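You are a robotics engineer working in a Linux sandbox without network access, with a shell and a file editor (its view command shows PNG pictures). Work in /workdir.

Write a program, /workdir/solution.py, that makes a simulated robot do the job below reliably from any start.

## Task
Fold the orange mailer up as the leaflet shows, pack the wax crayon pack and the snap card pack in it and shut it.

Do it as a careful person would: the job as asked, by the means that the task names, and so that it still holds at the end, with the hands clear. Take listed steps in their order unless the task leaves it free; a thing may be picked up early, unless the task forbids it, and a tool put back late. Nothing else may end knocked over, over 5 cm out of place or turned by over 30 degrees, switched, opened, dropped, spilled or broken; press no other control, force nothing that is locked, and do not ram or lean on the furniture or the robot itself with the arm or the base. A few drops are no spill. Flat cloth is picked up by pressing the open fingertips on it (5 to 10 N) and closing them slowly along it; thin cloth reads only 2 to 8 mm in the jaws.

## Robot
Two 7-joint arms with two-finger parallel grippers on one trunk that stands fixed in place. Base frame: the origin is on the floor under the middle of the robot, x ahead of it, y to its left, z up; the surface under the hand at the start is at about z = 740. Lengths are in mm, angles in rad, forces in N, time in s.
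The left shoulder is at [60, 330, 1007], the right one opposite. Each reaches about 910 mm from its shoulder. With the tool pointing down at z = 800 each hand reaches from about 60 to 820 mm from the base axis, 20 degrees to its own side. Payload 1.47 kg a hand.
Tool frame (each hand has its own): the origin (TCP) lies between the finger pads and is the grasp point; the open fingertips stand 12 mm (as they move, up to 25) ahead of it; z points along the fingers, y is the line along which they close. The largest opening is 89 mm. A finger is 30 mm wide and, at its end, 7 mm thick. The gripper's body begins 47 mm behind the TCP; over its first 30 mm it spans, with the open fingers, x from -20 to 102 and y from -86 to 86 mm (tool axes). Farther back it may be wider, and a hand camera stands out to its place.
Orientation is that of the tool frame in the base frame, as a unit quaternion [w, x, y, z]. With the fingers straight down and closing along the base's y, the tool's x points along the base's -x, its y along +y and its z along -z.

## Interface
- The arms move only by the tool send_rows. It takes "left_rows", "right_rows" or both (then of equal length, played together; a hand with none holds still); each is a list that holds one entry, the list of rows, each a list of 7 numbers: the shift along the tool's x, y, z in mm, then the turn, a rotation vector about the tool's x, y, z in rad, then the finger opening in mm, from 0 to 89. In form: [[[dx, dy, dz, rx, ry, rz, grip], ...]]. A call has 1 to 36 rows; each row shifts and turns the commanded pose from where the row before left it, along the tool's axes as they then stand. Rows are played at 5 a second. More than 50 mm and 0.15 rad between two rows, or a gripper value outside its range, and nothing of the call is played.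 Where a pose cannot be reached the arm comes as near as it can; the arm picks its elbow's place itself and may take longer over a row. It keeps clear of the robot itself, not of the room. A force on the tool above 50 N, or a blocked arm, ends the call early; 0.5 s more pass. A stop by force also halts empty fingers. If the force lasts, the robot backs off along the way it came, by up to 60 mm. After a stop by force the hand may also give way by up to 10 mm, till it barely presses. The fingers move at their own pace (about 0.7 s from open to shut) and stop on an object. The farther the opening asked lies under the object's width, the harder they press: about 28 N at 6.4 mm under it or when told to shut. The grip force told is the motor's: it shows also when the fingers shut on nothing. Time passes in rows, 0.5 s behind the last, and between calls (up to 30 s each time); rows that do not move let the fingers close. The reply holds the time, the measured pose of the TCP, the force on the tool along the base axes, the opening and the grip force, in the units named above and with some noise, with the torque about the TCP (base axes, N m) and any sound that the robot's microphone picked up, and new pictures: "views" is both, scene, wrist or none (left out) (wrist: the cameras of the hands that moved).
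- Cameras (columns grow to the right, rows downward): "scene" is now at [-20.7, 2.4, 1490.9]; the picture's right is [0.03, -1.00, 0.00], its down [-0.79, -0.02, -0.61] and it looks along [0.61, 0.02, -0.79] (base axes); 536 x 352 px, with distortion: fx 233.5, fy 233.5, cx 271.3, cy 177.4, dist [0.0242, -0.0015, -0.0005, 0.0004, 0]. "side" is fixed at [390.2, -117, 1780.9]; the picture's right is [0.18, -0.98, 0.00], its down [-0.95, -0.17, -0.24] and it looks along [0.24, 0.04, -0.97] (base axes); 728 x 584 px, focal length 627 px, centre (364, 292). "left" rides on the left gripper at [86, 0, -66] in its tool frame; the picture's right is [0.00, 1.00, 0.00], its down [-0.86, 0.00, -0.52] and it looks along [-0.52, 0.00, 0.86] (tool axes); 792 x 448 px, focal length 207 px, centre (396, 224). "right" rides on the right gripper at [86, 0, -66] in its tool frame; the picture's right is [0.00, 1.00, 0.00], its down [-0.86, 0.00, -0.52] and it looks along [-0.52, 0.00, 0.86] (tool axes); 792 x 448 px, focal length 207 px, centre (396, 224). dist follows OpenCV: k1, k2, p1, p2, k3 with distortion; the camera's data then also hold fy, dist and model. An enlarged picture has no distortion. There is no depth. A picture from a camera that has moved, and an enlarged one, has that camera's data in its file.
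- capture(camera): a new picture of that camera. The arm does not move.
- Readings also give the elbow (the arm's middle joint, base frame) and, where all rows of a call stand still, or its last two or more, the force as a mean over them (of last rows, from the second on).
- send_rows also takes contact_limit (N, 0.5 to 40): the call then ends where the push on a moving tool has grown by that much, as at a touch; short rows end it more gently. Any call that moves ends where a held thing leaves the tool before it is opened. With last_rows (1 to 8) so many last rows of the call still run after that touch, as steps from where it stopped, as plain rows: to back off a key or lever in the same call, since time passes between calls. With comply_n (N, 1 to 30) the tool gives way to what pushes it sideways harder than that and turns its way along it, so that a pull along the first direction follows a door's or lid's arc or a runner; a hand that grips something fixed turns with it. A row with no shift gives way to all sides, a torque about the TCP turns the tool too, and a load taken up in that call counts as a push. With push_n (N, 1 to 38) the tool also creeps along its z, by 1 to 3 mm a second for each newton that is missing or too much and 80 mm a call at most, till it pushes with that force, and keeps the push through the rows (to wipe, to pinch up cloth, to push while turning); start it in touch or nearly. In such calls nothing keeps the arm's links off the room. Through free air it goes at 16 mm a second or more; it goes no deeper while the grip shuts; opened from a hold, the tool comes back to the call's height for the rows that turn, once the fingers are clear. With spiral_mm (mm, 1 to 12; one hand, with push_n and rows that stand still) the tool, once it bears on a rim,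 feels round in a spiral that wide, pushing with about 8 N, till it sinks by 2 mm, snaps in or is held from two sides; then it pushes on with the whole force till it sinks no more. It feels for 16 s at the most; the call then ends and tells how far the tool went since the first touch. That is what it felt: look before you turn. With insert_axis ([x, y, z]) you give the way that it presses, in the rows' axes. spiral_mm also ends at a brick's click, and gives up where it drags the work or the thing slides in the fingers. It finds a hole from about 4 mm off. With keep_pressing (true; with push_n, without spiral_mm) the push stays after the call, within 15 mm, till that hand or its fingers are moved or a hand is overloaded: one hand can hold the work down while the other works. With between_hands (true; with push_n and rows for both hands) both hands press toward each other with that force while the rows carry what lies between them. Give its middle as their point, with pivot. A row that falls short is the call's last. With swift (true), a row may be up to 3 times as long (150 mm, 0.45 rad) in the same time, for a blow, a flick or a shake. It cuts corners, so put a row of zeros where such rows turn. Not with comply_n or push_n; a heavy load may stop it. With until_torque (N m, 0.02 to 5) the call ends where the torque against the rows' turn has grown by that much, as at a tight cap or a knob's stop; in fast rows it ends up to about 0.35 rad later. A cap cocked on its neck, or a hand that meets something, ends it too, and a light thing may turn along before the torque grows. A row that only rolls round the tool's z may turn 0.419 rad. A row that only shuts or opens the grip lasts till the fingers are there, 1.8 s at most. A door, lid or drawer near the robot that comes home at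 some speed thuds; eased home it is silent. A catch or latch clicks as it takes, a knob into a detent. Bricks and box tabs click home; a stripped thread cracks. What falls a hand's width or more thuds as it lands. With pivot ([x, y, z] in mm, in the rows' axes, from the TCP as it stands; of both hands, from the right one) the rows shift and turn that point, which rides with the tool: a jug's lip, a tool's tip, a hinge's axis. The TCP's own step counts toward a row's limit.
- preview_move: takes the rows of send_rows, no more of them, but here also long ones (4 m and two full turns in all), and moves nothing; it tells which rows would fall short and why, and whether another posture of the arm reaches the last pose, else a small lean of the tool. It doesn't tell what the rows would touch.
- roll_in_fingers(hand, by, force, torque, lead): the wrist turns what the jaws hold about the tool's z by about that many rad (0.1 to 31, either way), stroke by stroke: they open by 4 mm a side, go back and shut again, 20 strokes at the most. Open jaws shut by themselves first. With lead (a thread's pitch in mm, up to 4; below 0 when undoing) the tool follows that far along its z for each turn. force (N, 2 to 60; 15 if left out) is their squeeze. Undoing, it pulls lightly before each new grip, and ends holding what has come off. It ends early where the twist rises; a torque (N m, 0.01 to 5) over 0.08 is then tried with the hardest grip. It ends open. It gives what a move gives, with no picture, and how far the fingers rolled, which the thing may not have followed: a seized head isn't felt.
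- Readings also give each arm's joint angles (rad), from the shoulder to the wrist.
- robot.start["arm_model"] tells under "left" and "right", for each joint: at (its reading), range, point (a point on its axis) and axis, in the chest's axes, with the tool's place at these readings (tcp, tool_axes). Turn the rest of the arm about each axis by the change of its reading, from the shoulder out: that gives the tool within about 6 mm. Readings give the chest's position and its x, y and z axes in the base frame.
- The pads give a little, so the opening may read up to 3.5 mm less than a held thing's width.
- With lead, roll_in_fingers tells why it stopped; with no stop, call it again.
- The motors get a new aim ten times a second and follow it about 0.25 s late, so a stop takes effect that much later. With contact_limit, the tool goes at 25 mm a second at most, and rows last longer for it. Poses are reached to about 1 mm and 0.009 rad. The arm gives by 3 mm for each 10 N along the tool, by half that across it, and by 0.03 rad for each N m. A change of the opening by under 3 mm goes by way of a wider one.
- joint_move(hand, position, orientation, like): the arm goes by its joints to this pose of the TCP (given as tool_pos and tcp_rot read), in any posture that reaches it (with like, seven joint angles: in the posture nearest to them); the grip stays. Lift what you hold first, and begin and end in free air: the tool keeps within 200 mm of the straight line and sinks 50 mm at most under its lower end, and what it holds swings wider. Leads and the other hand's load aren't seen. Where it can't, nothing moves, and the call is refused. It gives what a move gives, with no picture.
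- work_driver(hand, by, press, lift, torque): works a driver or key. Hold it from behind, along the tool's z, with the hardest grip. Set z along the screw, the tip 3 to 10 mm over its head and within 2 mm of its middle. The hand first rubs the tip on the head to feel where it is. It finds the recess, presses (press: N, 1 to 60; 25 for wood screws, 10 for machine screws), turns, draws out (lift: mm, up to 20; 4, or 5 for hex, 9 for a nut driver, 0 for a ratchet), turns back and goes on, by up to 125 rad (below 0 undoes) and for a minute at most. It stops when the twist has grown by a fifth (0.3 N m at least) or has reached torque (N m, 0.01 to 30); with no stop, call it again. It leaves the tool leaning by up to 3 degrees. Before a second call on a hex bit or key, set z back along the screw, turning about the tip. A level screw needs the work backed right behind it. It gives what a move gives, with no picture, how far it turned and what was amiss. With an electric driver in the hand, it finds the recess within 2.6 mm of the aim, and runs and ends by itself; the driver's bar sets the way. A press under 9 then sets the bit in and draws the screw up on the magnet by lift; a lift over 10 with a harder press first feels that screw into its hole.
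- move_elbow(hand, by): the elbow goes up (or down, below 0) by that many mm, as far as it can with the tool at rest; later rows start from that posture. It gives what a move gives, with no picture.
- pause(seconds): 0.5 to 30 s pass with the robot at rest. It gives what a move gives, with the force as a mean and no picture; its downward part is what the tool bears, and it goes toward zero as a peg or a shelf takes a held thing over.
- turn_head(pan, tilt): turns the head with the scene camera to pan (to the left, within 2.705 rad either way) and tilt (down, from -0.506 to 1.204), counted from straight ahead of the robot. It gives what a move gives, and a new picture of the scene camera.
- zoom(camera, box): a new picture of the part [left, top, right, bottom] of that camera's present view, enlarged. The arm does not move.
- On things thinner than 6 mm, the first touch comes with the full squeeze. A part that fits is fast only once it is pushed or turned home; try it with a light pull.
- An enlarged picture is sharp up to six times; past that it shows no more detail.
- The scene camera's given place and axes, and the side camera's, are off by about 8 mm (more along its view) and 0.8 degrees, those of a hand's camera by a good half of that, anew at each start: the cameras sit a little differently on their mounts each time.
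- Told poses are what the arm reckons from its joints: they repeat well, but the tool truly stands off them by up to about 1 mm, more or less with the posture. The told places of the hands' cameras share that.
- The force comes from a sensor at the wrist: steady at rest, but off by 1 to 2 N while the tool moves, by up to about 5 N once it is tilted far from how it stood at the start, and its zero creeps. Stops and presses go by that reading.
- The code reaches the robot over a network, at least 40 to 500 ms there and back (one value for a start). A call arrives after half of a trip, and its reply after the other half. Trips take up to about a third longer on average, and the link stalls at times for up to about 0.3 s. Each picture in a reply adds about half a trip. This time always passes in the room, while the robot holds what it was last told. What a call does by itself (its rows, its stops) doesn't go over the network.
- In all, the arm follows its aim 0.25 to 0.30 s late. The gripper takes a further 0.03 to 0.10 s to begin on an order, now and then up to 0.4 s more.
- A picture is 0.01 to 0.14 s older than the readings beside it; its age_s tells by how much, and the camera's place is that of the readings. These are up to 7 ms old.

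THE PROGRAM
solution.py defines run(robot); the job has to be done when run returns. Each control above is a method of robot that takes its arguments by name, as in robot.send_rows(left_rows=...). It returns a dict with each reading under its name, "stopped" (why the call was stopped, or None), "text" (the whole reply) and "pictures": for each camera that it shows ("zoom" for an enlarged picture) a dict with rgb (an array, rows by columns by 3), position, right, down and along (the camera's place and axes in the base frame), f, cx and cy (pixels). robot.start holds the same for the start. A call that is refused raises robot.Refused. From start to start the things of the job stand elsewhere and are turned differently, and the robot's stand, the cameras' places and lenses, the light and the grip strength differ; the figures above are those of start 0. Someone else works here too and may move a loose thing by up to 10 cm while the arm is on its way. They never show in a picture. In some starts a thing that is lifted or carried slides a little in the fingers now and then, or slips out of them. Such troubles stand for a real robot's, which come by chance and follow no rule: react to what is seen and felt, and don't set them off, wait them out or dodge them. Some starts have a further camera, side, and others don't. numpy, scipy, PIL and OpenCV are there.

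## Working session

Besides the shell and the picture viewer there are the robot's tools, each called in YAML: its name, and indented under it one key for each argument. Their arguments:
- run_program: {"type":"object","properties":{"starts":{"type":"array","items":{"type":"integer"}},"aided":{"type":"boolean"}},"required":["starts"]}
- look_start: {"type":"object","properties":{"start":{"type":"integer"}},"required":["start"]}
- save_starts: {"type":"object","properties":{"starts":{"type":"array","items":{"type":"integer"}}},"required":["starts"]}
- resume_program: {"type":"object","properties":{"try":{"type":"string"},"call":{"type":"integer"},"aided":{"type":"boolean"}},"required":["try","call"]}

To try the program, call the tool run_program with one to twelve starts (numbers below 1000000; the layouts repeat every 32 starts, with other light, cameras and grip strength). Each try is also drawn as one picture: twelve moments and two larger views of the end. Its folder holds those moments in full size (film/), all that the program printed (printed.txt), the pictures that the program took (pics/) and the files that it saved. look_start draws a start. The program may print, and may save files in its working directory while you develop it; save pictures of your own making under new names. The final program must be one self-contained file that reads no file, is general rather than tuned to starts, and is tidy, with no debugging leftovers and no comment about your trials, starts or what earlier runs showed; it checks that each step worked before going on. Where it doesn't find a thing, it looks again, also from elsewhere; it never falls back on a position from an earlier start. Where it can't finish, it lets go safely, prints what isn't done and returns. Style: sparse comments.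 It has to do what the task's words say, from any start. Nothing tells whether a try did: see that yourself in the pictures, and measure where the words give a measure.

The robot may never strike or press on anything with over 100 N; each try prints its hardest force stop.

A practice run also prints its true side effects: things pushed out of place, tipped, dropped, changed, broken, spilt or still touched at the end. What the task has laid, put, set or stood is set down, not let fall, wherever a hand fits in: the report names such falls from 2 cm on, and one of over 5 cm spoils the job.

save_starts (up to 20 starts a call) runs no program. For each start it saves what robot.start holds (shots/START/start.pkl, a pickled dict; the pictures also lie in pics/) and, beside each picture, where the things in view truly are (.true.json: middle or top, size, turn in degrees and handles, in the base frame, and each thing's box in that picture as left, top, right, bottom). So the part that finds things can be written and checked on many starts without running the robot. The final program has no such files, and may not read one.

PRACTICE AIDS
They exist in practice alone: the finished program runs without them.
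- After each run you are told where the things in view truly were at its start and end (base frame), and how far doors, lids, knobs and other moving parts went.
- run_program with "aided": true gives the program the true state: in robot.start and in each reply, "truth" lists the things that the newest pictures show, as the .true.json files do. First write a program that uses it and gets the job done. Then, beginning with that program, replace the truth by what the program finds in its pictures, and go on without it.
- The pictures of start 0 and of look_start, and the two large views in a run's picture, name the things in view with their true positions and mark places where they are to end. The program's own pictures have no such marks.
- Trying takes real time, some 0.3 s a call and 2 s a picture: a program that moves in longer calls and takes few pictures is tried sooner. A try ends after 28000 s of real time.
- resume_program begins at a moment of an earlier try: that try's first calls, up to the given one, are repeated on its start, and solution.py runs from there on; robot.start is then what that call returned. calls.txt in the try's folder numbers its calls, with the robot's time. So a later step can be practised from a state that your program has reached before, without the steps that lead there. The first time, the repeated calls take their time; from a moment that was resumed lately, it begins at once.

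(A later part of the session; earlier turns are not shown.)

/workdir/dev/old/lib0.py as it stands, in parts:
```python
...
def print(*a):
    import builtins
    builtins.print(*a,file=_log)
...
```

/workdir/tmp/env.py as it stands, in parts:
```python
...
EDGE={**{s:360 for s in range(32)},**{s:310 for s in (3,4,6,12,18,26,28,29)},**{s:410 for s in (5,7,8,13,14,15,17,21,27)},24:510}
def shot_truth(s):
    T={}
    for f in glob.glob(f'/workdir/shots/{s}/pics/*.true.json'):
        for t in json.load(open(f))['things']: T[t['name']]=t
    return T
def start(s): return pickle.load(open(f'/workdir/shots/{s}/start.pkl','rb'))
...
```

```bash
cd /workdir && cat dev/cage.py dev/walls.py dev/sides.py
```

```text
# Fingertip places in pairs of opposite inner corners of the blank's outline, each with its way out.
CAGES = [[((s * 149.5, -74.5), (s, -1)), (far, (-s, 1))]
         for s in (1, -1) for far in ((-s * 149.5, 74.5), (-s * 85, 245.5))]
PIVOT = (0, 40, 0)


def frame_at(pivot, yaw, mirror=1):
    return Frame(pivot - Frame((0, 0, 0), yaw).way(PIVOT), yaw, mirror)


def frames_between(a, b, stride=1):
    start, end, twist = a.point(PIVOT), b.point(PIVOT), wrap(b.yaw - a.yaw)
    count = max(np.linalg.norm(end - start) / 14, abs(twist) / 3.5, stride) / stride
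    return [frame_at(start + (end - start) * k, a.yaw + twist * k, a.mirror) for k in steps(0, 1, 1 / count)]


def routes(F, goal, edge):
    """The blank turns while it lies well on the table, and only then goes over the edge."""
    ways = [[F, goal]]
    if abs(wrap(goal.yaw - F.yaw)) > 8:
        (x, y, _), end = F.point(PIVOT), goal.point(PIVOT)[1]
        x = np.clip(x, edge + 110, edge + 160)
        ways = [[F, frame_at(np.array([x, first, TABLE]), F.yaw), frame_at(np.array([x, end, TABLE]), goal.yaw), goal]
                for first in (end, y)]
    return [[F] + [f for a, b in zip(stops, stops[1:]) for f in frames_between(a, b)] for stops in ways]


def reachable_part(A, frames, corners, leans, edge):
    off = {h: False for h in HANDS}
    for i, F in enumerate(frames):
        tips = {h: F.point(*corners[h][0], 0) for h in HANDS}
        for h in HANDS:
            wrist = tips[h] - F.way(230 * sin(leans[h]) * corners[h][1][0], 0, 0)
            reach = np.linalg.norm((wrist - A.chains[h].points[0])[:2])
            if not 230 < reach < 695 or (off[h] and tips[h][0] > edge - 8):
                return frames[:i]
            off[h] |= tips[h][0] < edge - 12
        if tips['left'][1] - tips['right'][1] < 125 + 4 * sum(leans.values()):
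            return frames[:i]
    return frames


def plan_stroke(A, S, goal):
    """The frames, corners and leans of the stroke that leaves the least of the way to the goal."""
    options = []
    for frames in routes(S.frame(), goal, S.edge):
        for corners in [dict(zip(HANDS, pair[::k])) for pair in CAGES for k in (1, -1)]:
            for leans in [dict(zip(HANDS, pair)) for pair in ((0, 0), (0, 25), (25, 0))]:
                part = reachable_part(A, frames, corners, leans, S.edge)
                if len(part) > 1:
                    options.append((1 - len(part) / len(frames) + 0.01 * sum(leans.values()), part, corners, leans))
    if not options:
        raise Failure('the blank is out of reach')
    return min(options, key=lambda option: option[0])[1:]


def slide_blank(A, S, frames, corners, leans):
    """Slides the flat blank through the frames, caged between two fingertips."""
    F, middle = frames[0], frames[len(frames) // 2]
    log('stroke', len(frames), [c[0] for c in corners.values()], *leans.values())

    def pose(h, G, z, out=0):
        (spot, way), lean = corners[h], leans[h]
        away = np.sign((middle.point(*spot, 0) - A.chains[h].points[0]) @ middle.way(0, 1, 0))
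        R = G.tool([way[0] * sin(lean), 0, -cos(lean)], [0, away, 0])
        return at_tip(G.point(*np.add(spot, out * np.array(way)), z + 6 * sin(lean)), R)
    A.grip(0, *HANDS)
    for h in HANDS:
        A.swing(h, pose(h, F, 120, 8))
    A.together({h: [pose(h, F, 35, 8)] for h in HANDS})
    S.glance(*HANDS)
    A.together({h: landing(pose(h, F, 0, 8), 1.8) for h in HANDS})
    st(A, F, 'down')
    height = {h: max(A.tip(h)[2] - TABLE - 6 * sin(leans[h]), -0.5) - 0.7 for h in HANDS}
    S.expect(dict(enumerate([*frames[-1].origin[:2], frames[-1].yaw])))
    A.together({h: [pose(h, F, height[h], out) for out in (8, 5, 2, 0)] for h in HANDS})
    A.together({h: [pose(h, G, height[h]) for G in frames] for h in HANDS})
    st(A, frames[-1], 'moved %s %.0f' % (frames[-1].origin[:2], frames[-1].yaw))
    A.together({h: [A.shifted(h, 120 * UP)] for h in HANDS})


def slide_by_wall(A, S, goal):
    """Slides the mailer to the goal by its front wall."""
    F = S.frame()
    hand = 'left' if F.way(0, 1, 0)[1] + goal.way(0, 1, 0)[1] < -0.3 else 'right'
    F = F.facing([1, side_of(hand), 0])
    R = F.tool(-UP, [1, 0, 0])
    place = F.local(at_tip(F.point(-30, -57 - 37 * cos(S.angle('front')), 38), R)[0])
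    A.grip(34, hand)
    A.swing(hand, (F.point(place) + 100 * UP, R, 34))
    A.go(hand, (F.point(place) + 45 * UP, R, 34))
    S.glance(hand)
    A.go(hand, (F.point(place), R, 34))
    A.grip(0, hand)
    st(A, F, 'pinch', [hand])
    if A.opening(hand) < 1.2:
        raise Snag('the fingers missed the front wall')
    S.expect(dict(enumerate([*goal.origin[:2], F.yaw + wrap(goal.yaw - F.yaw)])))
    A.go(hand, *[(G.point(place), G.tool(-UP, [1, 0, 0]), 0) for G in frames_between(F, goal, 2)])
    A.grip(34, hand)
    A.shift(hand, 110 * UP)


def wall_tool(F, s, e):
    """Tool axes that point at the front (s = -1) or back (1) wall from outside, e degrees downward."""
    return F.tool([0, -s * cos(e), -sin(e)], [1, 0, 0])


def on_wall(F, s, u, a, r, out):
    """The point r up a wall that is folded by a degrees, and out from its middle plane."""
    return F.point(u, s * (57 + r * cos(a) + out * sin(a)), 1.3 + r * sin(a) - out * cos(a))


def under_edge(F, s, u, a, length):
    R = wall_tool(F, s, 45)
    return at_tip(on_wall(F, s, u, a, length, 1.3) + 20 * R[:, 2] - 13 * F.way(0, -s * sin(45), cos(45)), R)


def on_face(F, s, u, a, e, r=40):
    return at_tip(on_wall(F, s, u, a, r, 1.3 + 6 * abs(cos(a - e))), wall_tool(F, s, e))


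def get_under(pose, out):
    return [(pose[0] + out + 90 * UP, *pose[1:]), (pose[0] + out, *pose[1:]), pose]


def hold_down(A, S, hand, pose, newtons):
    A.go(hand, raised(pose, 70))
    S.glance(hand)
    A.press(hand, pose, newtons)
    st(A, S.frame(), 'hold', [hand])
    if A.force(hand)[2] < 10 or abs(A.tip(hand)[2] - TABLE - 5) > 8:
        raise Snag("the finger doesn't bear on the mailer's floor")


def crease_wall(A, F, hand, s, u, e, depth):
    """Presses a wall far over and keeps it there, so that it springs back to about upright."""
    aim = depth + 4
    for _ in range(5):
        A.go(hand, on_face(F, s, u, aim, e))
        A.wait(1.5)
        _, v, z = F.local(A.tip(hand))
        reached = np.degrees(np.arctan2(z - 1.3, s * v - 57)) + 1.9 + 8.6 * abs(cos(150 - e))
        st(A, F, 'aim %.0f reached %.0f' % (aim, reached), [hand])
        aim = min(aim + np.clip(depth - reached, -6, 8), 178)
    A.go(hand, *[on_face(F, s, u, a, np.interp(a, (90, 135), (min(e, 45), e))) for a in steps(160, 72, 11)],
         at_tip(F.point(u, s * 125, 40), wall_tool(F, s, min(e, 45))))


def wall_hands(S):
    """The mailer's frame with u away from the robot, and the hands at its front and back."""
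    F = S.frame().facing([1, 0, 0])
    back = 'left' if F.way(0, 1, 0)[1] > 0 else 'right'
    return F, other(back), back


def fold_front(A, S):
    F, front, back = wall_hands(S)
    R, slant = wall_tool(F, 1, 45), wall_tool(F, -1, 45)
    lane = lane_at(F, (0, -119, 0), (1, 0, 0), S.edge - 25)
    if S.angle('front') < 22:
        lift = [*get_under(under_edge(F, -1, lane, -3, 62), F.way(0, -32, 0)),
                *[under_edge(F, -1, lane, a, 62) for a in (*steps(-3, 62, 8), 48, 35)],
                at_tip(F.point(lane, -132, 13), slant)]
    else:
        lift = [at_tip(F.point(-32, -150, z), slant) for z in (80, 13)]
    A.grip(0, *HANDS)
    A.swing(back, at_tip(F.point(-40, 100, 110), R))
    A.swing(front, raised(lift[0], 40))
    hold_down(A, S, back, at_tip(F.point(-40, 22, 6.7), R), 22)
    S.expect({'front': 89, ('front ear', 1): -25, ('front ear', -1): -25})
    A.go(front, *lift, at_tip(F.point(-32, -132, 13), slant))
    st(A, F, 'lifted', [front])
    A.go(front, *[under_edge(F, -1, -32, a, 62) for a in steps(26, 60, 9)],
         *[on_face(F, -1, -32, a, np.interp(a, (90, 135), (45, 55))) for a in steps(60, 135, 9)])
    crease_wall(A, F, front, -1, -32, 55, 150.5)
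    A.together({front: [A.shifted(front, F.way(0, -40, 120))],
                back: [A.shifted(back, 10 * UP), A.shifted(back, F.way(0, 110, 110))]})


def fold_back(A, S):
    F, front, back = wall_hands(S)
    R, low = F.tool(-UP, [0, -1, 0]), wall_tool(F, 1, 30)
    lane = min(lane_at(F, (0, 215, 0), (1, 0, 0), S.edge - 25), -97)
    length = 166 + 0.35 * (lane + 97)
    if S.angle('back') < 22:
        lift = [*get_under(under_edge(F, 1, lane, -2, length), F.way(0, 32, 0)),
                *[under_edge(F, 1, lane, a, length) for a in steps(-2, 60, 7)],
                *[on_face(F, 1, lane, a, 45, length - 22) for a in (*steps(60, 95, 9), *steps(95, 45, 12))],
                at_tip(F.point(lane, 215, 70), low), at_tip(F.point(lane, 185, 32), low)]
    else:
        lift = [at_tip(F.point(-20, 320, z), low) for z in (90, 28)]
    A.grip(0, *HANDS)
    A.swing(back, raised(lift[0], 50))
    A.swing(front, at_tip(F.point(-20, -25, 130), R))
    hold_down(A, S, front, at_tip(F.point(-20, -25, 2.5), R), 24)
    S.expect({'back': 86, 'lid': -46, ('back ear', 1): -35, ('back ear', -1): -35})
    A.go(back, *lift, at_tip(F.point(-20, 165, 28), low))
    st(A, F, 'lifted', [back])
    A.go(back, on_face(F, 1, -20, 70, 30), step=15)
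    A.go(back, *[on_face(F, 1, -20, a, np.interp(a, (70, 135), (30, 36))) for a in steps(70, 135, 9)])
    crease_wall(A, F, back, 1, -20, 36, 157)
    A.go(back, at_tip(F.point(-20, 215, 35), low), at_tip(F.point(-20, 270, 90), low))
    A.go(front, A.shifted(front, 10 * UP), A.shifted(front, 170 * UP))


def side_tool(F, e):
    """Tool axes that point at the side wall at +u from outside, e degrees downward."""
    return F.tool([-cos(e), 0, -sin(e)], [0, 1, 0])


def side_frame(S, hand):
    return S.frame().facing([0, side_of(hand), 0])


def hold_floor(A, S, F, hand):
    spot = at_tip(F.point(-35, 0, 6.4), F.tool([sin(15), 0, -cos(15)], [-1, 0, 0]))
    A.swing(hand, raised(spot, 130))
    hold_down(A, S, hand, spot, 22)


def leave_side(A, F, hand):
    holder = other(hand)
    A.together({hand: [A.shifted(hand, F.way(10, 0, 30)), A.shifted(hand, F.way(60, 0, 110))],
                holder: [A.shifted(holder, F.way(by)) for by in ((0, 0, 12), (-20, 0, 130), (-150, 0, 150))]})


def on_ear(F, t, a):
    """The finger against the front (t = -1) or back (1) ear when that is folded by a degrees."""
    d = np.interp(a, (0, 90), (36, 48)) if a <= 90 else np.interp(a, (90, 150), (18, 36))
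    u, v = 93.7 + d * cos(a) + 1.3 * sin(a), 57 - d * sin(a) + 1.3 * cos(a)
    v += 15 + 16 * min(0, sin(a)) if a <= 90 else -15
    return at_tip(F.point(u, t * v, 22), side_tool(F, 35))


def fold_ears(A, S, hand):
    F = side_frame(S, hand)
    R = side_tool(F, 35)
    A.grip(0, *HANDS)
    hold_floor(A, S, F, other(hand))
    A.swing(hand, at_tip(F.point(200, -120, 120), R))
    for t, ear in ((-1, 'front ear'), (1, 'back ear')):
        S.expect({(ear, F.mirror): 90, ear.split()[0]: 81})
        A.go(hand, at_tip(F.point(185, t * 112, 24), R), at_tip(F.point(128, t * 112, 22), R),
             *[on_ear(F, t, a) for a in steps(-15, 90, 12)])
        A.go(hand, *[on_ear(F, t, a) for a in steps(90, 162, 12)])
        st(A, F, 'e160', [hand])
        A.wait(3)
        A.go(hand, *[on_ear(F, t, a) for a in steps(162, 90, 24)], at_tip(F.point(170, t * 24, 24), R))
    leave_side(A, F, hand)


def under_side(F, v, a):
    R = side_tool(F, 45)
    rim = F.point(93 + 133 * cos(a) + 1.3 * sin(a), v, 1.3 + 133 * sin(a) - 1.3 * cos(a))
    return at_tip(rim + 20 * R[:, 2] - 13 * F.way(-sin(45), 0, cos(45)), R)


def by_finger(F, finger, u, z, e, grip, v=-15):
    """The pose that puts the gripping side of the inner (1) or outer (-1) fingertip at this point."""
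    return at_tip(F.point(u, v, z) - finger * grip / 2 * F.way(-sin(e), 0, cos(e)), side_tool(F, e), grip)


def nudge_back_wall(A, F, hand):
    """Sweeps the lid forward from behind, which brings the back wall upright."""
    def spots(*points):
        return [at_tip(F.point(p), side_tool(F, 35)) for p in points]
    A.go(hand, *spots((175, 120, 130), (175, 235, 135), (55, 235, 135), (55, 190, 135)))
    A.go(hand, *spots((55, 115, 150)), step=15)
    A.go(hand, *spots((55, 215, 135)), step=15)
    st(A, F, 'nudged', [hand])
    A.go(hand, *spots((55, 235, 135), (175, 235, 135), (230, 60, 110)))


def roll_side(A, S, hand):
    """Raises an outer side wall, rolls the inner one over the ears and presses its tabs into the floor."""
    F = side_frame(S, hand)
    lane = lane_at(F, (226, 0, 0), (0, 1, 0), S.edge - 24)
    A.grip(0, *HANDS)
    hold_floor(A, S, F, other(hand))
    A.swing(hand, at_tip(F.point(240, -20, 130), side_tool(F, 45)))
    if S.angle('outer', -F.mirror) < 45:
        nudge_back_wall(A, F, hand)
    S.expect({'front': 89, 'back': 88, **{(part, F.mirror): 90 for part in ('outer', 'top', 'inner')}})
    A.go(hand, *get_under(under_side(F, lane, -3), F.way(32, 0, 0)),
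         *[under_side(F, lane, a) for a in steps(-3, 58, 7)],
         *[by_finger(F, 1, 93 + 115 * cos(a) + 6 * sin(a), 1.3 + 115 * sin(a) - 6 * cos(a), 45, 0,
                     np.interp(a, (58, 88), (lane, -15))) for a in steps(58, 88, 6)],
         *[by_finger(F, 1, u, z, 45, grip) for u, z, grip in ((108, 112, 0), (112, 108, 25), (108, 106, 48))])
    st(A, F, 'open', [hand])
    over = []
    for b in steps(0, 90, 10):
        along, out = np.interp(b, (0, 90), (43, 33)), np.interp(b, (0, 60), (6, 1.5))
        over.append(by_finger(F, 1, 93 - along * sin(b) + out * cos(b), 64.3 + along * cos(b) + out * sin(b),
                              np.interp(b, (0, 90), (45, 62)), 48))
    A.go(hand, *over)

    def astride(*rows):
        return [by_finger(F, -1, *row) for row in rows]
    A.go(hand, *astride((99, 39, 66, 48), (98, 36, 72, 48), (96, 32, 78, 42), (96, 27, 84, 42), (96, 24, 90, 36),
                        (96, 22, 90, 30)))
    st(A, F, 'g30', [hand])
    clicks = A.clicks
    A.go(hand, *astride((93, 24, 90, 30), (93, 26, 90, 25), (93, 28, 90, 21), (93, 30, 90, 17), (94, 32, 90, 13),
                        (94, 33, 90, 9), (89.5, 32, 90, 0)))
    st(A, F, 'g0', [hand])
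    for depth in (12, 4, 4, 4):
        A.shift(hand, -depth * UP, step=4)
        st(A, F, 'down', [hand])
        if A.clicks > clicks or A.force(hand)[2] > 32:
            break
    A.go(hand, *astride((89.5, 25, 90, 0), (104.5, 25, 90, 30), (104.5, 90, 90, 30), (88, 90, 90, 0)))
    A.go(hand, *landing(by_finger(F, -1, 88, 65.5, 90, 0), 8.5)[2:])
    st(A, F, 'top', [hand])
    A.shift(hand, 12 * UP)
    leave_side(A, F, hand)
```

```bash
cd /workdir && cat dev/packs.py dev/lid.py dev/job.py; cat tmp/env.py; cat show.sh
```

```text
def leaning(way, lean):
    return axes(-UP * cos(lean) + way * sin(lean), way)


def on_pack(pack, middle, way, lean):
    """The pose of a hand that grasps the pack across its width, with the camera toward this way."""
    return at_tip(middle + (4 + 15 * abs(sin(lean))) * UP, leaning(way, lean), pack.size[1])[:2]


def grasp_of(A, hand, pack, lean):
    x, y, yaw, level = pack.place
    middle, way = np.array([x, y, TABLE + level]), np.array([cos(yaw), sin(yaw), 0])
    return on_pack(pack, middle, way * np.sign(way @ (middle - A.chains[hand].points[0])), lean)


def hand_for(pack):
    return 'left' if pack.place[1] > 0 else 'right'


def can_grasp(A, pack, lean):
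    chain = A.chains[hand_for(pack)]
    p, R = grasp_of(A, chain.hand, pack, lean)
    spare = 25 * unit((p - chain.points[0]) * (1, 1, 0))
    found = [chain.posture(p + spare + height * UP, R) for height in (0, 110)]
    return all(miss < 2e-3 and joints[5] > 0.25 for joints, miss in found)


def locate(S, pack):
    if pack.find(S.views):
        return
    for x, height in ((S.edge + 150, 300), (S.edge + 300, 330), (S.edge + 40, 330)):
        if pack.find(S.watch(x, height)):
            return
    raise Failure(f"the {pack.name} can't be seen lying on the table")


def pick(A, S, hand, pack, lean):
    """Grasps a pack, looking at it again on the way down until it stays where it is."""
    width = pack.size[1]
    p, R = grasp_of(A, hand, pack, lean)
    A.grip(width + 24, hand)
    A.swing(hand, (p + 110 * UP, R, 0))
    for height in (110, 30, 30, 30, 30):
        A.go(hand, (p + height * UP, R, width + 24))
        if not pack.find([S.view(hand)]):
            raise Snag(f'the {pack.name} has gone')
        (before, Q), (p, R) = (p, R), grasp_of(A, hand, pack, lean)
        if R[:, 0] @ Q[:, 0] < 0:
            raise Snag(f'the {pack.name} has been turned')
        if height == 30 and np.linalg.norm(p - before) < 4:
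            break
    if A.go(hand, (p + 24 * UP, R, width + 24), (p, R, width + 24), contact_limit=7):
        raise Snag('a finger came down on something')
    A.grip(width - 8, hand)
    st(A, S.frame(), 'grasp', [hand])
    check_held(A, hand, pack)


def check_held(A, hand, pack):
    if not -4.5 < A.opening(hand) - pack.size[1] < 4:
        raise Snag(f"the {pack.name} isn't in the fingers")


def set_down(A, hand, pack, p, R):
    grip = A.aim[hand][2]
    A.go(hand, (p + 8 * UP, R, grip), step=30)
    check_held(A, hand, pack)
    A.go(hand, (p - 3 * UP, R, grip), contact_limit=3)
    A.grip(pack.size[1] + 7, hand)


def is_aside(place, frames, room=66):
    outline, middle = np.vstack(list(CLOUDS.values()))[::5], (*place[:2], TABLE)
    return abs(place[1]) > 335 and all(np.linalg.norm(outline - F.local(middle), axis=1).min() > room for F in frames)


def park(A, S, pack, frames):
    """Moves a pack, just above the table, to a bare place at the side."""
    hand = hand_for(pack)
    spots = [np.array([max(S.edge + 130, 590) + x, side_of(hand) * y, TABLE])
             for y in (410, 380, 450, 490) for x in (0, 60, -40)]
    spot = next((s for s in spots if is_aside(s, frames, 76) and S.is_bare(s, pack)), None)
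    lean = next((a for a in (0, -15, 15, 30, 45, 55) if can_grasp(A, pack, a)), None)
    log('park', pack.name, pack.place, spot, lean)
    if spot is None or lean is None:
        raise Failure(f"the {pack.name} can't be moved out of the way")
    pick(A, S, hand, pack, lean)
    p, R = on_pack(pack, spot, np.array([1, 0, 0]), lean)
    A.go(hand, A.shifted(hand, 12 * UP), (p + 12 * UP, R, A.aim[hand][2]), step=30)
    set_down(A, hand, pack, p, R)
    A.shift(hand, 110 * UP)


def stow(A, S, pack, level, way):
    """Lays a pack in the box, coming in from the side below the open lid."""
    hand = hand_for(pack)
    F = S.frame().facing([0, -side_of(hand), 0])
    p, R = on_pack(pack, F.point(0, 4, level), F.way(way), pack.lean)
    above, beside = p + (78 - level) * UP, p + F.way(-210, 0, 0)
    pick(A, S, hand, pack, pack.lean)
    grip = A.aim[hand][2]
    A.go(hand, A.shifted(hand, 12 * UP), (beside + (12 - level) * UP, R, grip), step=30)
    check_held(A, hand, pack)
    S.glance(other(hand))
    A.go(hand, (beside + (78 - level) * UP + F.way(50, 0, 0), R, grip), (above, R, grip), (above, R, grip), step=30)
    set_down(A, hand, pack, p, R)
    st(A, F, 'put', [hand])
    A.go(hand, (above + 12 * UP, R, A.aim[hand][2]))
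    pack.find([S.view(hand)], level)
    A.shift(hand, F.way(-230, 0, 30))


def on_wing(F, tilt, fold, grip, back=0, lean=15):
    """The pose of a hand that pinches the wing at +u, with the lid tilt degrees past upright."""
    along, inward = F.way(0, -sin(tilt), cos(tilt)), F.way(0, -cos(tilt), -sin(tilt))
    outward = F.way(cos(fold), 0, 0) + inward * sin(fold)
    R = axes(-along * cos(lean) - outward * sin(lean), along * sin(lean) - outward * cos(lean))
    tip = F.point(82, 57, 63.3) + np.interp(lean, (15, 70), (66, 62)) * along
    tip += np.interp(lean, (15, 70), (29, 22)) * outward
    return at_tip(tip - back * R[:, 2], R)[0], R, grip


def behind_box(F, z, v=72):
    """The finger stands behind the back wall, and its knuckle bears on the lid."""
    R = F.tool([-sin(18), sin(10), -cos(18)], [1, 0, 0])
    return at_tip(F.point(-38, v, 63) + (63 - z) * R[:, 2], R)


def flap_point(F, fold, u, d, tilt=49):
    return F.point(u, 57 - 110 * sin(tilt) - d * sin(tilt + fold), 63.3 + 110 * cos(tilt) + d * cos(tilt + fold))


def level_tool(F, a):
    return F.tool([-1, 0, 0], [0, sin(a), -cos(a)])


def on_flap(F, fold, u, grip=0):
    R = level_tool(F, 49 + fold)
    return at_tip(flap_point(F, fold, u, 40), R)[0], R, grip


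def against_flap(F, point):
    return at_tip(point + F.way(0, -18, 10.5), level_tool(F, 100))


def tuck_wings(A, S):
    """Both hands fold the wings and lower the lid until the wings are between the side walls."""
    sides = {h: side_frame(S, h) for h in HANDS}
    tilt, lean = S.angle('back') + S.angle('lid') - 90, np.interp(S.values[0], (500, 560), (70, 80))
    A.grip(44, *HANDS)
    for h in HANDS:
        A.swing(h, on_wing(sides[h], tilt, 0, 44, 80, lean))
    S.glance(*HANDS)
    A.together({h: [on_wing(sides[h], tilt, 0, 44, 0, lean)] for h in HANDS}, step=30)
    A.grip(0, *HANDS)
    st(A, sides['right'], 'pinch')
    if min(map(A.opening, HANDS)) < 1.2:
        raise Snag('the fingers missed a wing')
    S.expect({'lid': 91, 'flap': 88, ('wing', 1): 89, ('wing', -1): 89})
    A.together({h: [on_wing(sides[h], t, 0, 0, 0, lean) for t in steps(tilt, 0, 6)] for h in HANDS})
    for h in HANDS:
        A.grip(16, h)
        A.go(h, *[on_wing(sides[h], 0, 0, 16, 0, a) for a in steps(lean, 15, 8)])
        A.grip(0, h)
    st(A, sides['right'], 'upright')
    A.together({h: [on_wing(sides[h], 0, w, 0) for w in steps(0, 93, 6)] for h in HANDS})
    st(A, sides['right'], 'folded')
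    A.together({h: [on_wing(sides[h], t, np.interp(t, (20, 40), (93, 90)), 0) for t in steps(0, 48, 4)] for h in HANDS})
    st(A, sides['right'], 'lowered')


def tuck_flap(A, S):
    """The left hand keeps the lid down while the right one folds the flap and leads it behind the front wall."""
    L, R = (side_frame(S, h) for h in HANDS)

    def let_go(hand, F, grip):
        A.grip(14, hand)
        A.go(hand, on_wing(F, 48, 90, 14, 45), step=15)
        A.shift(hand, F.way(130, 0, 70), grip)
    let_go('left', L, 0)
    A.swing('left', raised(behind_box(L, 60, 110), 110))
    A.go('left', behind_box(L, 68, 82), behind_box(L, 60, 73), behind_box(L, 56), behind_box(L, 54))
    A.grip(14, 'right')
    A.go('left', behind_box(L, 51), step=3)
    let_go('right', R, 30)
    st(A, R, 'held')
    A.swing('right', on_flap(R, 0, 170, 30))
    A.go('right', on_flap(R, 0, 60, 30), step=30)
    A.grip(0, 'right')
    st(A, R, 'pinch')
    A.go('right', *[on_flap(R, f, 60) for f in steps(0, 91, 7)])
    A.wait(3)
    A.go('right', *[on_flap(R, f, 60) for f in steps(91, 51, 7)])
    A.grip(20, 'right')
    A.go('right', on_flap(R, 51, 100, 20), *[against_flap(R, flap_point(R, 25, u, 30)) for u in (100, 100, 48)], step=25)
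    st(A, R, 'over')
    A.go('right', *[against_flap(R, flap_point(R, f, 48, np.interp(f, (50, 80), (38, 43)))) for f in steps(40, 128, 7)])
    st(A, R, 'f128')
    for k in (1, 2, 3):
        A.together({'left': [behind_box(L, 51 - 7.5 * j) for j in (k - 0.5, k)],
                    'right': [against_flap(R, R.point(48, -30 - 4 * j, 91 - 4.5 * j)) for j in (k - 0.5, k)]})
        st(A, R, 'k%d' % k)
    A.go('right', A.shifted('right', R.way(0, -22, 3)), A.shifted('right', R.way(130, -22, 20)), step=20)
    A.go('left', A.shifted('left', L.way(0, 10, 20)), A.shifted('left', L.way(60, 30, 120)), step=15)
    st(A, R, 'free')


def press_lid(A, S):
    F = side_frame(S, 'left')
    top = at_tip(F.point(0, -35, 64.5), F.tool(-UP, [1, 0, 0]))
    A.go('left', raised(top, 110), raised(top, 70))
    A.go('left', raised(top, -3), step=8)
    st(A, F, 'top')
    A.go('left', raised(top, 6), raised(top, 12), raised(top, 110), step=15)


class Job:
    def __init__(self, robot):
        self.A = Arms(robot)
        self.S = Scene(self.A)
        self.cards = Pack('snap card pack', (82, 56, 19), (255, 315, 0.27, (0.5, -1, 0.5)), 15)
        self.crayons = Pack('wax crayon pack', (95, 52, 18), (138, 200, 0.27, (-1, 0.5, 0.5)), 0)
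        self.mishaps = Snag, robot.Refused

    def back_off(self):
        """Lets go and draws both hands back along their fingers and up."""
        A = self.A
        for hand in sorted(HANDS, key=lambda h: A.force(h)[2]):
            A.aim[hand] = (*A.pose(hand), A.aim[hand][2])
            try:
                if A.opening(hand) > max(1.2, A.aim[hand][2] + 1):
                    A.grip(min(89, A.opening(hand) + 12), hand)
                if A.tip(hand)[2] < TABLE + 190:
                    A.shift(hand, -60 * A.aim[hand][1][:, 2], step=15)
                    A.shift(hand, max(0, TABLE + 150 - A.tip(hand)[2]) * UP, step=25)
            except self.mishaps:
                pass

    def achieve(self, aim, done, act, tries=3):
        """Acts and looks until the aim is seen to be reached."""
        for _ in range(tries):
            if done():
                return
            try:
                act()
            except self.mishaps as mishap:
                print(f'{aim}: {mishap}')
                log('SNAG', aim, str(mishap)[:200])
                self.back_off()
            self.S.look()
            mark(self, aim)
        if not done():
            raise Failure(f'failed to {aim}')

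    def clear_away(self, pack, frames):
        """Keeps a pack off the blank's way and out of the hands' room."""
        A, S = self.A, self.S

        def clear():
            locate(S, pack)
            return is_aside(pack.place, frames) and can_grasp(A, pack, pack.lean)
        self.achieve(f'move the {pack.name} aside', clear, lambda: park(A, S, pack, frames))

    def bring(self, x, y, yaw, slack):
        A, S, goal = self.A, self.S, Frame([x, y, TABLE], yaw)

        def there():
            return abs(S.values[0] - x) < slack and abs(S.values[1] - y) < 25 and abs(wrap(S.values[2] - yaw)) < 3

        def slide():
            if S.angle('front') > 45:
                return slide_by_wall(A, S, goal)
            for pack in (self.cards, self.crayons):
                self.clear_away(pack, plan_stroke(A, S, goal)[0])
            slide_blank(A, S, *plan_stroke(A, S, goal))
        self.achieve('slide the mailer into place', there, slide, 5)

    def fold_walls(self):
        A, S = self.A, self.S
        side = 1 if abs(wrap(S.values[2])) < 90 else -1
        for wall, fold in (('front', fold_front), ('back', fold_back)):
            def act():
                self.bring(max(S.edge + 74, 394), -40 * side, -90 + 90 * side, 6)
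                fold(A, S)
            self.achieve(f'fold up the {wall} wall', lambda: S.angle(wall) > 74, act)

    def fold_ears(self):
        A, S = self.A, self.S
        for hand in HANDS[::-1]:
            def act():
                self.bring(max(S.edge + 75, 455), 0, -90, 25)
                fold_ears(A, S, hand)
            self.achieve('fold in the ears',
                         lambda: min(S.angle(ear, -side_of(hand)) for ear in ('front ear', 'back ear')) > 55, act)

    def roll_sides(self):
        A, S = self.A, self.S
        for hand in HANDS:
            def act():
                self.bring(S.edge + 15, 0, -90, 6)
                roll_side(A, S, hand)
            self.achieve('roll in the side walls',
                         lambda: min(S.angle(part, -side_of(hand)) for part in ('outer', 'top', 'inner')) > 70, act, 1)

    def pack_up(self):
        A, S = self.A, self.S
        self.bring(max(S.edge + 45, 480), 0, -90, 20)
        for pack, level, way in ((self.cards, CARD, (0, 1, 0)), (self.crayons, CARD + 19, (1, 0, 0))):
            def act():
                self.clear_away(pack, [])
                stow(A, S, pack, level, way)
            self.achieve(f'pack the {pack.name}',
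                         lambda: pack.place[3] > 0 and np.linalg.norm(pack.place[:2] - S.values[:2]) < 25, act)

    def shut(self):
        A, S = self.A, self.S

        def act():
            tuck_wings(A, S)
            tuck_flap(A, S)
            press_lid(A, S)
        self.achieve('shut the lid', lambda: S.angle('lid') > 84, act, 1)


def run(robot):
    job = Job(Spy(robot))
    stages = [('find the mailer', job.S.survey), ('fold up the walls', job.fold_walls),
              ('fold in the ears', job.fold_ears), ('roll in the side walls', job.roll_sides),
              ('pack both packs', job.pack_up), ('shut the lid', job.shut)]
    stages = resume(job, stages)
    for i, (_, stage) in enumerate(stages):
        try:
            stage()
        except (Failure, *job.mishaps) as reason:
            job.back_off()
            print(f'Stopped: {reason}. Not done: {", ".join(name for name, _ in stages[i:])}.')
            log('FAILED', reason)
            return
    print('The mailer is folded, packed and shut.')
    log('DONE')
import sys,pickle,json,glob,time,os
sys.path.insert(0,'/workdir/dev')
os.chdir('/workdir/tmp')
for n in 'core devtools sight scene cage walls sides packs lid job'.split(): exec(compile(open(f'/workdir/dev/{n}.py').read(),n,'exec'))
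os.chdir('/workdir'); _log=sys.stdout
from util import load, sheet
EDGE={**{s:360 for s in range(32)},**{s:310 for s in (3,4,6,12,18,26,28,29)},**{s:410 for s in (5,7,8,13,14,15,17,21,27)},24:510}
def shot_truth(s):
    T={}
    for f in glob.glob(f'/workdir/shots/{s}/pics/*.true.json'):
        for t in json.load(open(f))['things']: T[t['name']]=t
    return T
def start(s): return pickle.load(open(f'/workdir/shots/{s}/start.pkl','rb'))
def overlay(view,parts,mask=None):
    im=np.uint8(view.rgb[...,::-1]*255).copy()
    if mask is not None: cv2.drawContours(im,cv2.findContours(mask,cv2.RETR_LIST,cv2.CHAIN_APPROX_NONE)[0],-1,(255,0,0),1)
    for p in view.project(np.vstack(parts)):
        if view.inside(p): cv2.circle(im,tuple(np.int32(np.round(p*8))),8,(0,255,255),-1,cv2.LINE_AA,3)
    return im
class Fake:
    Refused=KeyError
    def __init__(self,s): self.start=start(s)
#!/bin/bash
cd /workdir; date; n=$(ls runs | tail -1 | cut -c1-3); n=${1:-$n}
for d in runs/${n}_*; do echo "== $d"; grep -v "^STOP stopped in row.*changed by as much\|^jm" $d/log.txt | if [ -n "$2" ]; then sed -E "s/ (BW|FW|LBE|LFE|LI|LO|LT|RBE|RFE|RI|RO|RT)=[0-9]+//g"; else cat; fi | cut -c1-230; done
```

```bash
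cd /workdir && cat runs/039_start20/log.txt | cut -c1-220 | head -120; cat tmp/t4.py; cat tmp/dry.py
```

```text
 blank [574.6 120.9 32.1] 0.000 [3.6 -2.4 2.6 -0.1 0.3 -0.2] [-3.9 0.4 2.1 -0.3 0.2 0.6]
 blank [576.1 120.4 31. ] 0.000 [5.1 -1.8 3.2 -0.4 -0.2 0.7] [-1.9 1.8 -1.2 0.1 -0.5 1.2]
 pack snap [573.4 -232.9 29.2 0. ] 0.000 err [-2.6 -0.9 -0.8] z749 t0
park snap card pack [573.4 -232.9 29.2 0. ] [590. -410. 740.] 0
 pack snap [573.8 -232.3 30. 0. ] 0.000 err [-2.2 -0.3 -0. ] z749 t0
 pack snap [573.3 -230.8 31.7 0. ] 0.004 err [-2.7 1.2 1.7] z749 t0
grasp c16 R[-183 -300 4] F[-1 0 1] o56.0 | 576,120,741 y32 t0 | 
 look [576.4 120.8 31. ] 0.000 err [0.4 0.8 -1. ] 
MARK move the snap card pack aside call 25 t=46 576,120,741 y32 t0 | 
 pack snap [586.8 -416.2 1.1 0. ] 0.000 err [-5.2 -4.2 2.1] z749 t0
 pack wax [667.9 316.6 5.3 0. ] 0.000 err [3.9 0.6 -0.7] z749 t0
park wax crayon pack [667.9 316.6 5.3 0. ] [650. 410. 740.] 0
 pack wax [665.6 317.3 5.4 0. ] 0.000 err [1.6 1.3 -0.6] z749 t0
 pack wax [665.8 317.2 5.4 0. ] 0.000 err [1.8 1.2 -0.6] z749 t0
grasp c33 L[178 122 4] F[0 0 1] o52.4 | 576,120,741 y32 t0 | 
 look [576.2 120.7 31. ] 0.000 err [0.2 0.7 -1. ] 
MARK move the wax crayon pack aside call 42 t=70 576,120,741 y32 t0 | 
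 pack wax [653.2 410.9 -0.7 0. ] 0.000 err [5.2 0.9 -1.7] z749 t0
stroke 29 [(149.5, 74.5), (-149.5, -74.5)] 0 0
 glance [-0.3 1. 0.4] 0.003
down c49 L[158 82 0] F[-1 1 3] R[-157 -83 1] F[-3 0 6] e2 | 576,120,741 y32 t0 | 
moved [430. -40.] 0 c51 L[149 74 0] F[2 1 4] R[-149 -75 -1] F[0 0 0] | 431,-41,741 y1 t0 | 
 look [426.5 -41.4 0. ] 0.000 err [-2.5 -0.4 -1. ] 
MARK slide the mailer into place call 56 t=98 429,-41,742 y1 t0 | 
 glance [5.7 1.8 0.4] 0.001
hold c63 L[-39 21 6] F[-2 1 20] e11 | 430,-42,741 y1 t0 | 
lifted c64 R[-32 -133 12] F[0 0 0] | 430,-42,741 y1 t0 | FW=25
aim 154 reached 147 c67 R[-32 -25 25] F[-3 -7 11] e5 | 430,-41,741 y1 t0 | FW=146 LFE=-24 RFE=-24
aim 158 reached 149 c69 R[-32 -24 23] F[-5 -8 13] e6 | 431,-41,741 y1 t0 | LFE=-28 RFE=-28
aim 160 reached 150 c71 R[-32 -23 23] F[-3 -8 12] e6 | 431,-40,741 y1 t0 | FW=149 LFE=-35 RFE=-35
aim 160 reached 151 c73 R[-32 -23 23] F[-3 -7 12] e5 | 431,-40,741 y1 t0 | LFE=-38 RFE=-38
aim 160 reached 151 c75 R[-31 -22 22] F[-3 -6 11] e5 | 431,-40,741 y1 t0 | 
 look [426.3 -39.2 -0. ] 0.000 err [-2.7 -0.2 -1. ] 
MARK fold up the front wall call 81 t=145 429,-39,742 y1 t0 | FW=89 LFE=-19 RFE=-19
 glance [2.1 1.9 0.2] 0.003
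hold c88 R[-18 -24 3] F[-3 -2 22] e13 | 431,-38,741 y1 t0 | 
STOP 89 stopped in row 29 (right hand): the force on the tool passed its limit at 50 N (the readings are from after the stop); the commanded pose is now the measured on
SNAG fold up the back wall stopped in row 29 (right hand): the force on the tool passed its limit at 50 N (the readings are from after the stop); the commanded pose is now the measured one
 search 0.148
 look [441. -66.9 -7.7] 0.000 err [-2. 0.1 -0.7] LBE=8(0)
MARK fold up the back wall call 97 t=180 443,-67,742 y-7 t0 | BW=34 TF=-37
 glance [7.3 3.2 1.4] 0.000
SNAG slide the mailer into place the mailer has been moved
 look [441.3 -66.7 -7.7] 0.000 err [-1.7 0.3 -0.7] LBE=8(0)
MARK slide the mailer into place call 107 t=195 443,-67,742 y-7 t0 | 
 glance [7.1 3.5 1.5] 0.001
SNAG slide the mailer into place the mailer has been moved
 look [441.4 -66.4 -7.7] 0.001 err [-1.6 0.6 -0.7] LBE=8(0)
MARK slide the mailer into place call 116 t=207 443,-67,742 y-7 t0 | 
 glance [6.1 3.7 1.3] 0.000
pinch c121 R[-30 -60 37] F[-1 0 0] o2.8 | 445,-71,742 y-8 t0 | 
 look [432.1 -43.2 -1.8] 0.000 err [-1.9 0.8 -0.8] LBE=9(0)
MARK slide the mailer into place call 128 t=223 434,-44,742 y-1 t0 | 
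 glance [2. 1.3 0.5] 0.022
hold c136 R[-18 -24 3] F[-2 -2 22] e13 | 436,-43,741 y-1 t0 | 
lifted c137 L[-20 166 29] F[1 2 1] | 436,-43,741 y-1 t0 | BW=52 TF=-108
aim 161 reached 148 c141 L[-18 25 26] F[-5 11 18] e8 | 437,-45,741 y-1 t0 | BW=143 LBE=-18 RBE=-18 TF=-70 lid=-73
aim 169 reached 153 c143 L[-18 22 23] F[-5 12 21] e9 | 437,-45,741 y-1 t0 | BW=148 LBE=-33 RBE=-33 lid=-80
aim 173 reached 159 c145 L[-17 20 19] F[-3 8 17] e8 | 437,-46,741 y-1 t0 | BW=155 LBE=-57 RBE=-57 TF=-64 lid=-86
aim 170 reached 159 c147 L[-17 20 19] F[-1 6 14] e7 | 437,-46,741 y-1 t0 | 
aim 168 reached 159 c149 L[-17 20 19] F[-1 5 11] e5 | 437,-46,741 y-1 t0 | 
 look [433. -44.6 -2.1] 0.002 err [-2. 0.4 -1.1] BW=92(86) lid=-55(-43) TF=-42(-59)
MARK fold up the back wall call 156 t=278 435,-45,741 y-1 t0 | BW=86 LBE=-32 RBE=-32 TF=-59 lid=-43
 glance [2.9 2.7 1.2] 0.022
pinch c162 R[-30 -59 38] F[0 0 0] o2.8 | 437,-48,742 y-3 t0 | 
 look [453. -4.3 -91.2] 0.002 err [0. -0.3 -0.2] TF=-50(-59)
MARK slide the mailer into place call 169 t=301 453,-4,741 y-91 t0 | BW=81
 glance [1.3 2.9 -0.2] 0.000
hold c176 L[-35 1 6] F[-2 -4 20] e12 | 454,-4,741 y-91 t0 | 
e160 c179 R[60 -30 23] F[0 1 0] | 455,-5,741 y-91 t0 | FW=81 RFE=156
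e160 c183 R[60 30 22] F[0 -1 0] | 455,-5,741 y-91 t0 | RBE=155 RFE=90
 look [453. -4.4 -91.1] 0.001 err [-0. -0.4 -0.1] 
MARK fold in the ears call 190 t=349 453,-4,742 y-91 t0 | RBE=90
 glance [0.3 1.1 0.1] 0.000
hold c196 R[34 1 7] F[2 -3 20] e12 | 454,-3,741 y-91 t0 | lid=-46
e160 c199 L[59 -29 22] F[0 0 0] | 454,-3,741 y-91 t0 | LFE=159
e160 c203 L[60 30 22] F[1 -2 -1] | 455,-3,741 y-91 t0 | BW=78 LBE=154 LFE=92
 look [453.2 -4.4 -91.2] 0.000 err [-0.8 -0.4 -0.2] 
MARK fold in the ears call 210 t=396 454,-4,741 y-91 t0 | LBE=89
 glance [1.8 5.7 0.1] 0.011
pinch c216 R[-29 -64 38] F[0 0 0] o2.8 | 446,-5,742 y-92 t0 | FW=90
 look [363.2 -0.3 -91.3] 0.000 err [-0.8 -0.3 -0.3] LFE=86(92)
MARK slide the mailer into place call 223 t=418 364,0,741 y-91 t0 | BW=76
 glance [2.2 3.2 0.6] 0.003
pinch c228 R[-30 -59 38] F[0 0 0] o2.8 | 362,-1,742 y-92 t0 | 
 look [368.6 -1.8 -91.3] 0.000 err [-1.4 0.2 -0.3] LFE=86(92)
MARK slide the mailer into place call 235 t=438 370,-2,741 y-91 t0 | 
 glance [0.7 0.1 0.3] 0.000
hold c242 R[35 0 7] F[2 -4 23] e11 | 370,-1,741 y-91 t0 | 
nudged c246 L[55 215 135] F[-1 -1 0] | 370,-1,741 y-91 t0 | 
STOP 248 stopped in row 7 (left hand): the force on the tool passed its limit at 50 N (the readings are from after the stop); the commanded pose is now the measured one
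SNAG roll in the side walls stopped in row 7 (left hand): the force on the tool passed its limit at 50 N (the readings are from after the stop); the commanded pose is now the measured one
 search 0.101
 look [369.5 -1.4 -91.3] 0.000 err [-0.5 -0.4 -0.3] LFE=81(92)
MARK roll in the side walls call 256 t=481 370,-1,741 y-91 t0 | 
FAILED failed to roll in the side walls
exec(open('/workdir/tmp/env.py').read())
def pics(run):
    return [(os.path.basename(f)[4:-4],load(f)) for f in sorted(glob.glob(f'runs/{run}/pics/*.png')) if os.path.basename(f)[:3]!='000']
def bundle(P,guess,label):
    mounts={h:np.zeros(6) for h in HANDS}; views=[View(p,mounts[h]) for h,p in P]
    sg=mailer_sighting(views); v=sg.refine(np.r_[guess,np.zeros(16)],np.r_[20,20,8,np.zeros(16)],list(mounts.values()))
    print(label,np.round(v[:3]-guess,2).tolist(),*mounts.values())
    return mounts,views,v
if __name__=='__main__':
  for run,guess,n in (('039_start20',[576,120,31.84],14),('039_start0',[547,40,-108.34],10),('039_start4',[426,-2,-114.9],10),('039_start14',[572,85,-89.0],10)):
    P=pics(run)[:n]; print(run)
    bundle(P[:4],guess,'four'); bundle(P[:4]+P[-2:],guess,'six')
    mounts,views,v=bundle(P,guess,'all')
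    print('   ',*[h[0]+str(mailer_sighting([w]).refine(v,np.r_[20,20,8,np.zeros(16)])[:3]-guess) for (h,p),w in zip(P,views)])
exec(open('/workdir/tmp/env.py').read())
import inspect
class Dry:
    Refused=KeyError
    def __init__(self,s):
        self.start=S=start(s); self.ch={h:Chain(S,h) for h in HANDS}; self.n=0; self.t=0; self.bad={}
        self.q={h:np.array(S[h+'_joint angles']) for h in HANDS}; self.g={h:88.8 for h in HANDS}
        self.p={h:self.ch[h].forward(self.q[h])[:2] for h in HANDS}; self.hold={h:0 for h in HANDS}
        self.start={**S,**self.reply()}; self.swings=[]
    def reply(self):
        r={'stopped':None,'text':'','t':self.t}; self.n+=1
        for h in HANDS:
            p,R=self.p[h]; x,y,z,w=Rotation.from_matrix(R).as_quat(); tip=p+R[:,2]*tip_reach(self.g[h]); p=p.copy(); f=0
            if self.g[h]==0 and tip[2]<742.5 and tip[0]>self.edge_: f=(742.5-tip[2])/GIVE; p[2]+=742.5-tip[2]
            g=self.g[h]; g=2.9 if g==0 else g+8 if g in (48,44) else g
            r.update({h+'_tool_pos':p,h+'_tcp_rot':[w,x,y,z],h+'_opening':g,h+'_contact_force':[0,0,f*1.5],h+'_joint angles':self.q[h]})
        return r
    edge_=0
    def where(self):
        return next(('%s:%d'%(f.function,f.lineno) for f in inspect.stack(0) if f.filename in ('cage','walls','sides','packs','lid','scene')),'')
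    def flag(self,h,q,e):
        c=self.ch[h]; m=np.minimum(q-c.low,c.high-q); k=int(m.argmin())
        if (e>3e-3 or m[k]<0.06 or abs(q[5])<0.12) and 'survey' not in self.where():
            key=(self.where(),h[0],'q%d'%(k+1) if m[k]<0.06 else 'sing' if e<3e-3 else 'reach'); self.bad[key]=max(self.bad.get(key,0),e*300)
    def send_rows(self,left_rows=None,right_rows=None,**k):
        for h,rows in (('left',left_rows),('right',right_rows)):
            for row in rows[0] if rows else []:
                assert np.linalg.norm(row[:3])<=50 and np.linalg.norm(row[3:6])<=.15 and 0<=row[6]<=89,row
                p,R=self.p[h]; self.p[h]=p+R@row[:3],R@turn(row[3:6]); self.g[h]=row[6]
                self.q[h],e=self.ch[h].solve(*self.p[h],self.q[h],self.q[h]); self.flag(h,self.q[h],e)
        self.t+=len((left_rows or right_rows)[0])/5+1
        return self.reply()
    def joint_move(self,hand,position,orientation,like):
        w,x,y,z=orientation; a=self.q[hand]; self.p[hand]=np.array(position),Rotation.from_quat([x,y,z,w]).as_matrix()
        self.q[hand],e=self.ch[hand].solve(*self.p[hand],np.array(like),np.array(like)); self.flag(hand,self.q[hand],e); self.t+=2+abs(a-self.q[hand]).max()
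        tips=np.array([(lambda f:f[0]+24*f[1][:,2])(self.ch[hand].forward(a+(self.q[hand]-a)*k)) for k in np.linspace(0,1,15)])
        line=np.linspace(tips[0],tips[-1],15); dip=min(tips[0,2],tips[-1,2])-tips[:,2].min(); off=np.linalg.norm(tips-line,axis=1).max()
        if (dip>25 or off>120) and 'flap' not in self.where(): self.bad[(self.where(),hand[0],'dip%.0f off%.0f'%(dip,off))]=0
        return self.reply()
    def pause(self,seconds): self.t+=seconds; return self.reply()
def st(*a): pass
def mark(*a): pass
def log(*a):
    if a[0] in ('FAILED','SNAG') or a[0] in ('stroke','park'): builtins.print('  ',*a)
Scene.view=lambda s,h:None; Scene.glance=lambda s,*h:None; Scene.is_bare=lambda s,p,k:True
def match(S,views):
    v=S.values.copy(); v[list(S.expected)]=list(S.expected.values()); return v
Scene.match=match; Pack.find=lambda p,v,level=0:True
Scene.find_blank=lambda S,v:np.r_[T['orange mailer']['centre'][:2],T['orange mailer']['yaw'],np.zeros(16)]
_sd=set_down
def set_down(A,hand,pack,p,R):
    _sd(A,hand,pack,p,R); pack.place=np.r_[p[:2],np.degrees(np.arctan2(R[1,0],R[0,0])),0 if abs(p[1])>100 else 3]
for s in map(int,sys.argv[1:]):
    T=shot_truth(s); table_edge=lambda v:EDGE[s]; r=Dry(s); r.edge_=EDGE[s]
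    _J=Job.__init__ if '_J' not in globals() else _J
    def init(job,robot):
        _J(job,robot)
        for p in (job.cards,job.crayons): p.place=np.r_[T[p.name]['centre'][:2],T[p.name]['yaw'],0.]
    Job.__init__=init; Spy=lambda r:r; print=lambda *a:None
    run(r); builtins.print(s,'edge',EDGE[s],'t=%.0f calls %d'%(r.t,r.n),'; '.join('%s %s %s'%k+(' %.0f'%v if v>1 else '') for k,v in r.bad.items()))
```

```bash
cd /workdir && python3 - <<'P'
exec(open('tmp/env.py').read())
for s in range(32):
    T=shot_truth(s); m=T['orange mailer']
    print(s,EDGE[s],np.round(m['centre'][:2]),round(m['yaw']),[ (n[:4],np.round(T[n]['centre'][:2]).tolist(),round(T[n]['yaw'])) for n in ('snap card pack','wax crayon pack')], 'side' in start(s)['pictures'])
P
```

```text
0 360 [547.  40.] -108 [('snap', [696.0, -403.0], 177), ('wax ', [614.0, 295.0], 163)] True
1 360 [548.  23.] -62 [('snap', [659.0, -326.0], -93), ('wax ', [678.0, 301.0], 49)] True
2 360 [553.  85.] -84 [('snap', [474.0, -289.0], 25), ('wax ', [682.0, 290.0], 33)] True
3 310 [602.  76.] 70 [('snap', [508.0, -317.0], -172), ('wax ', [543.0, 352.0], -143)] True
4 310 [426.  -2.] -115 [('snap', [560.0, -361.0], 35), ('wax ', [523.0, 321.0], -63)] True
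5 410 [599. 115.] -113 [('snap', [484.0, -333.0], 54), ('wax ', [598.0, 345.0], -144)] True
6 310 [604.  73.] 134 [('snap', [590.0, -295.0], 88), ('wax ', [494.0, 411.0], -16)] True
7 410 [580. -13.] -62 [('snap', [554.0, -338.0], -124), ('wax ', [628.0, 405.0], 158)] True
8 410 [561. 185.] -75 [('snap', [648.0, -164.0], 88), ('wax ', [553.0, 503.0], -166)] True
9 360 [519. -18.] -98 [('snap', [638.0, -317.0], 141), ('wax ', [571.0, 345.0], -146)] True
10 360 [514. 152.] -134 [('snap', [721.0, -202.0], -22), ('wax ', [493.0, 383.0], 28)] True
11 360 [506.  67.] -47 [('snap', [460.0, -174.0], -143), ('wax ', [506.0, 451.0], 50)] True
12 310 [455.  10.] -96 [('snap', [594.0, -278.0], 143), ('wax ', [595.0, 227.0], -168)] True
13 410 [566. 193.] -76 [('snap', [551.0, -202.0], -117), ('wax ', [578.0, 510.0], 35)] True
14 410 [572.  85.] -89 [('snap', [698.0, -98.0], 90), ('wax ', [723.0, 440.0], -125)] True
15 410 [556.  32.] -100 [('snap', [693.0, -278.0], -16), ('wax ', [735.0, 240.0], -114)] True
16 360 [456. 112.] -96 [('snap', [570.0, -372.0], 159), ('wax ', [617.0, 381.0], 65)] True
17 410 [564.  18.] -108 [('snap', [650.0, -252.0], -176), ('wax ', [660.0, 356.0], 48)] True
18 310 [539.  10.] -146 [('snap', [558.0, -324.0], -45), ('wax ', [543.0, 315.0], -140)] True
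19 360 [571.  39.] 149 [('snap', [596.0, -315.0], -110), ('wax ', [514.0, 393.0], -109)] True
20 360 [576. 120.] 32 [('snap', [576.0, -232.0], 30), ('wax ', [664.0, 316.0], 6)] True
21 410 [663. 182.] 109 [('snap', [584.0, -147.0], -88), ('wax ', [510.0, 526.0], -161)] True
22 360 [596.  59.] 51 [('snap', [450.0, -220.0], -165), ('wax ', [625.0, 409.0], 67)] True
23 360 [548.  83.] -137 [('snap', [439.0, -223.0], 87), ('wax ', [446.0, 361.0], 122)] True
24 510 [677. 116.] 92 [('snap', [845.0, -157.0], 58), ('wax ', [714.0, 483.0], 83)] True
25 360 [545.  34.] -88 [('snap', [604.0, -292.0], -69), ('wax ', [612.0, 443.0], 1)] True
26 310 [491.  80.] -58 [('snap', [568.0, -270.0], 39), ('wax ', [495.0, 385.0], -74)] True
27 410 [555.  50.] -58 [('snap', [678.0, -399.0], -20), ('wax ', [566.0, 298.0], -73)] True
28 310 [453.  -1.] -122 [('snap', [641.0, -267.0], 90), ('wax ', [401.0, 269.0], 178)] True
29 310 [601.  84.] 116 [('snap', [537.0, -213.0], 2), ('wax ', [588.0, 368.0], 12)] True
30 360 [510. -43.] -72 [('snap', [477.0, -407.0], 92), ('wax ', [491.0, 311.0], -16)] True
31 360 [604.  84.] -30 [('snap', [514.0, -201.0], 160), ('wax ', [539.0, 412.0], -1)] True
```

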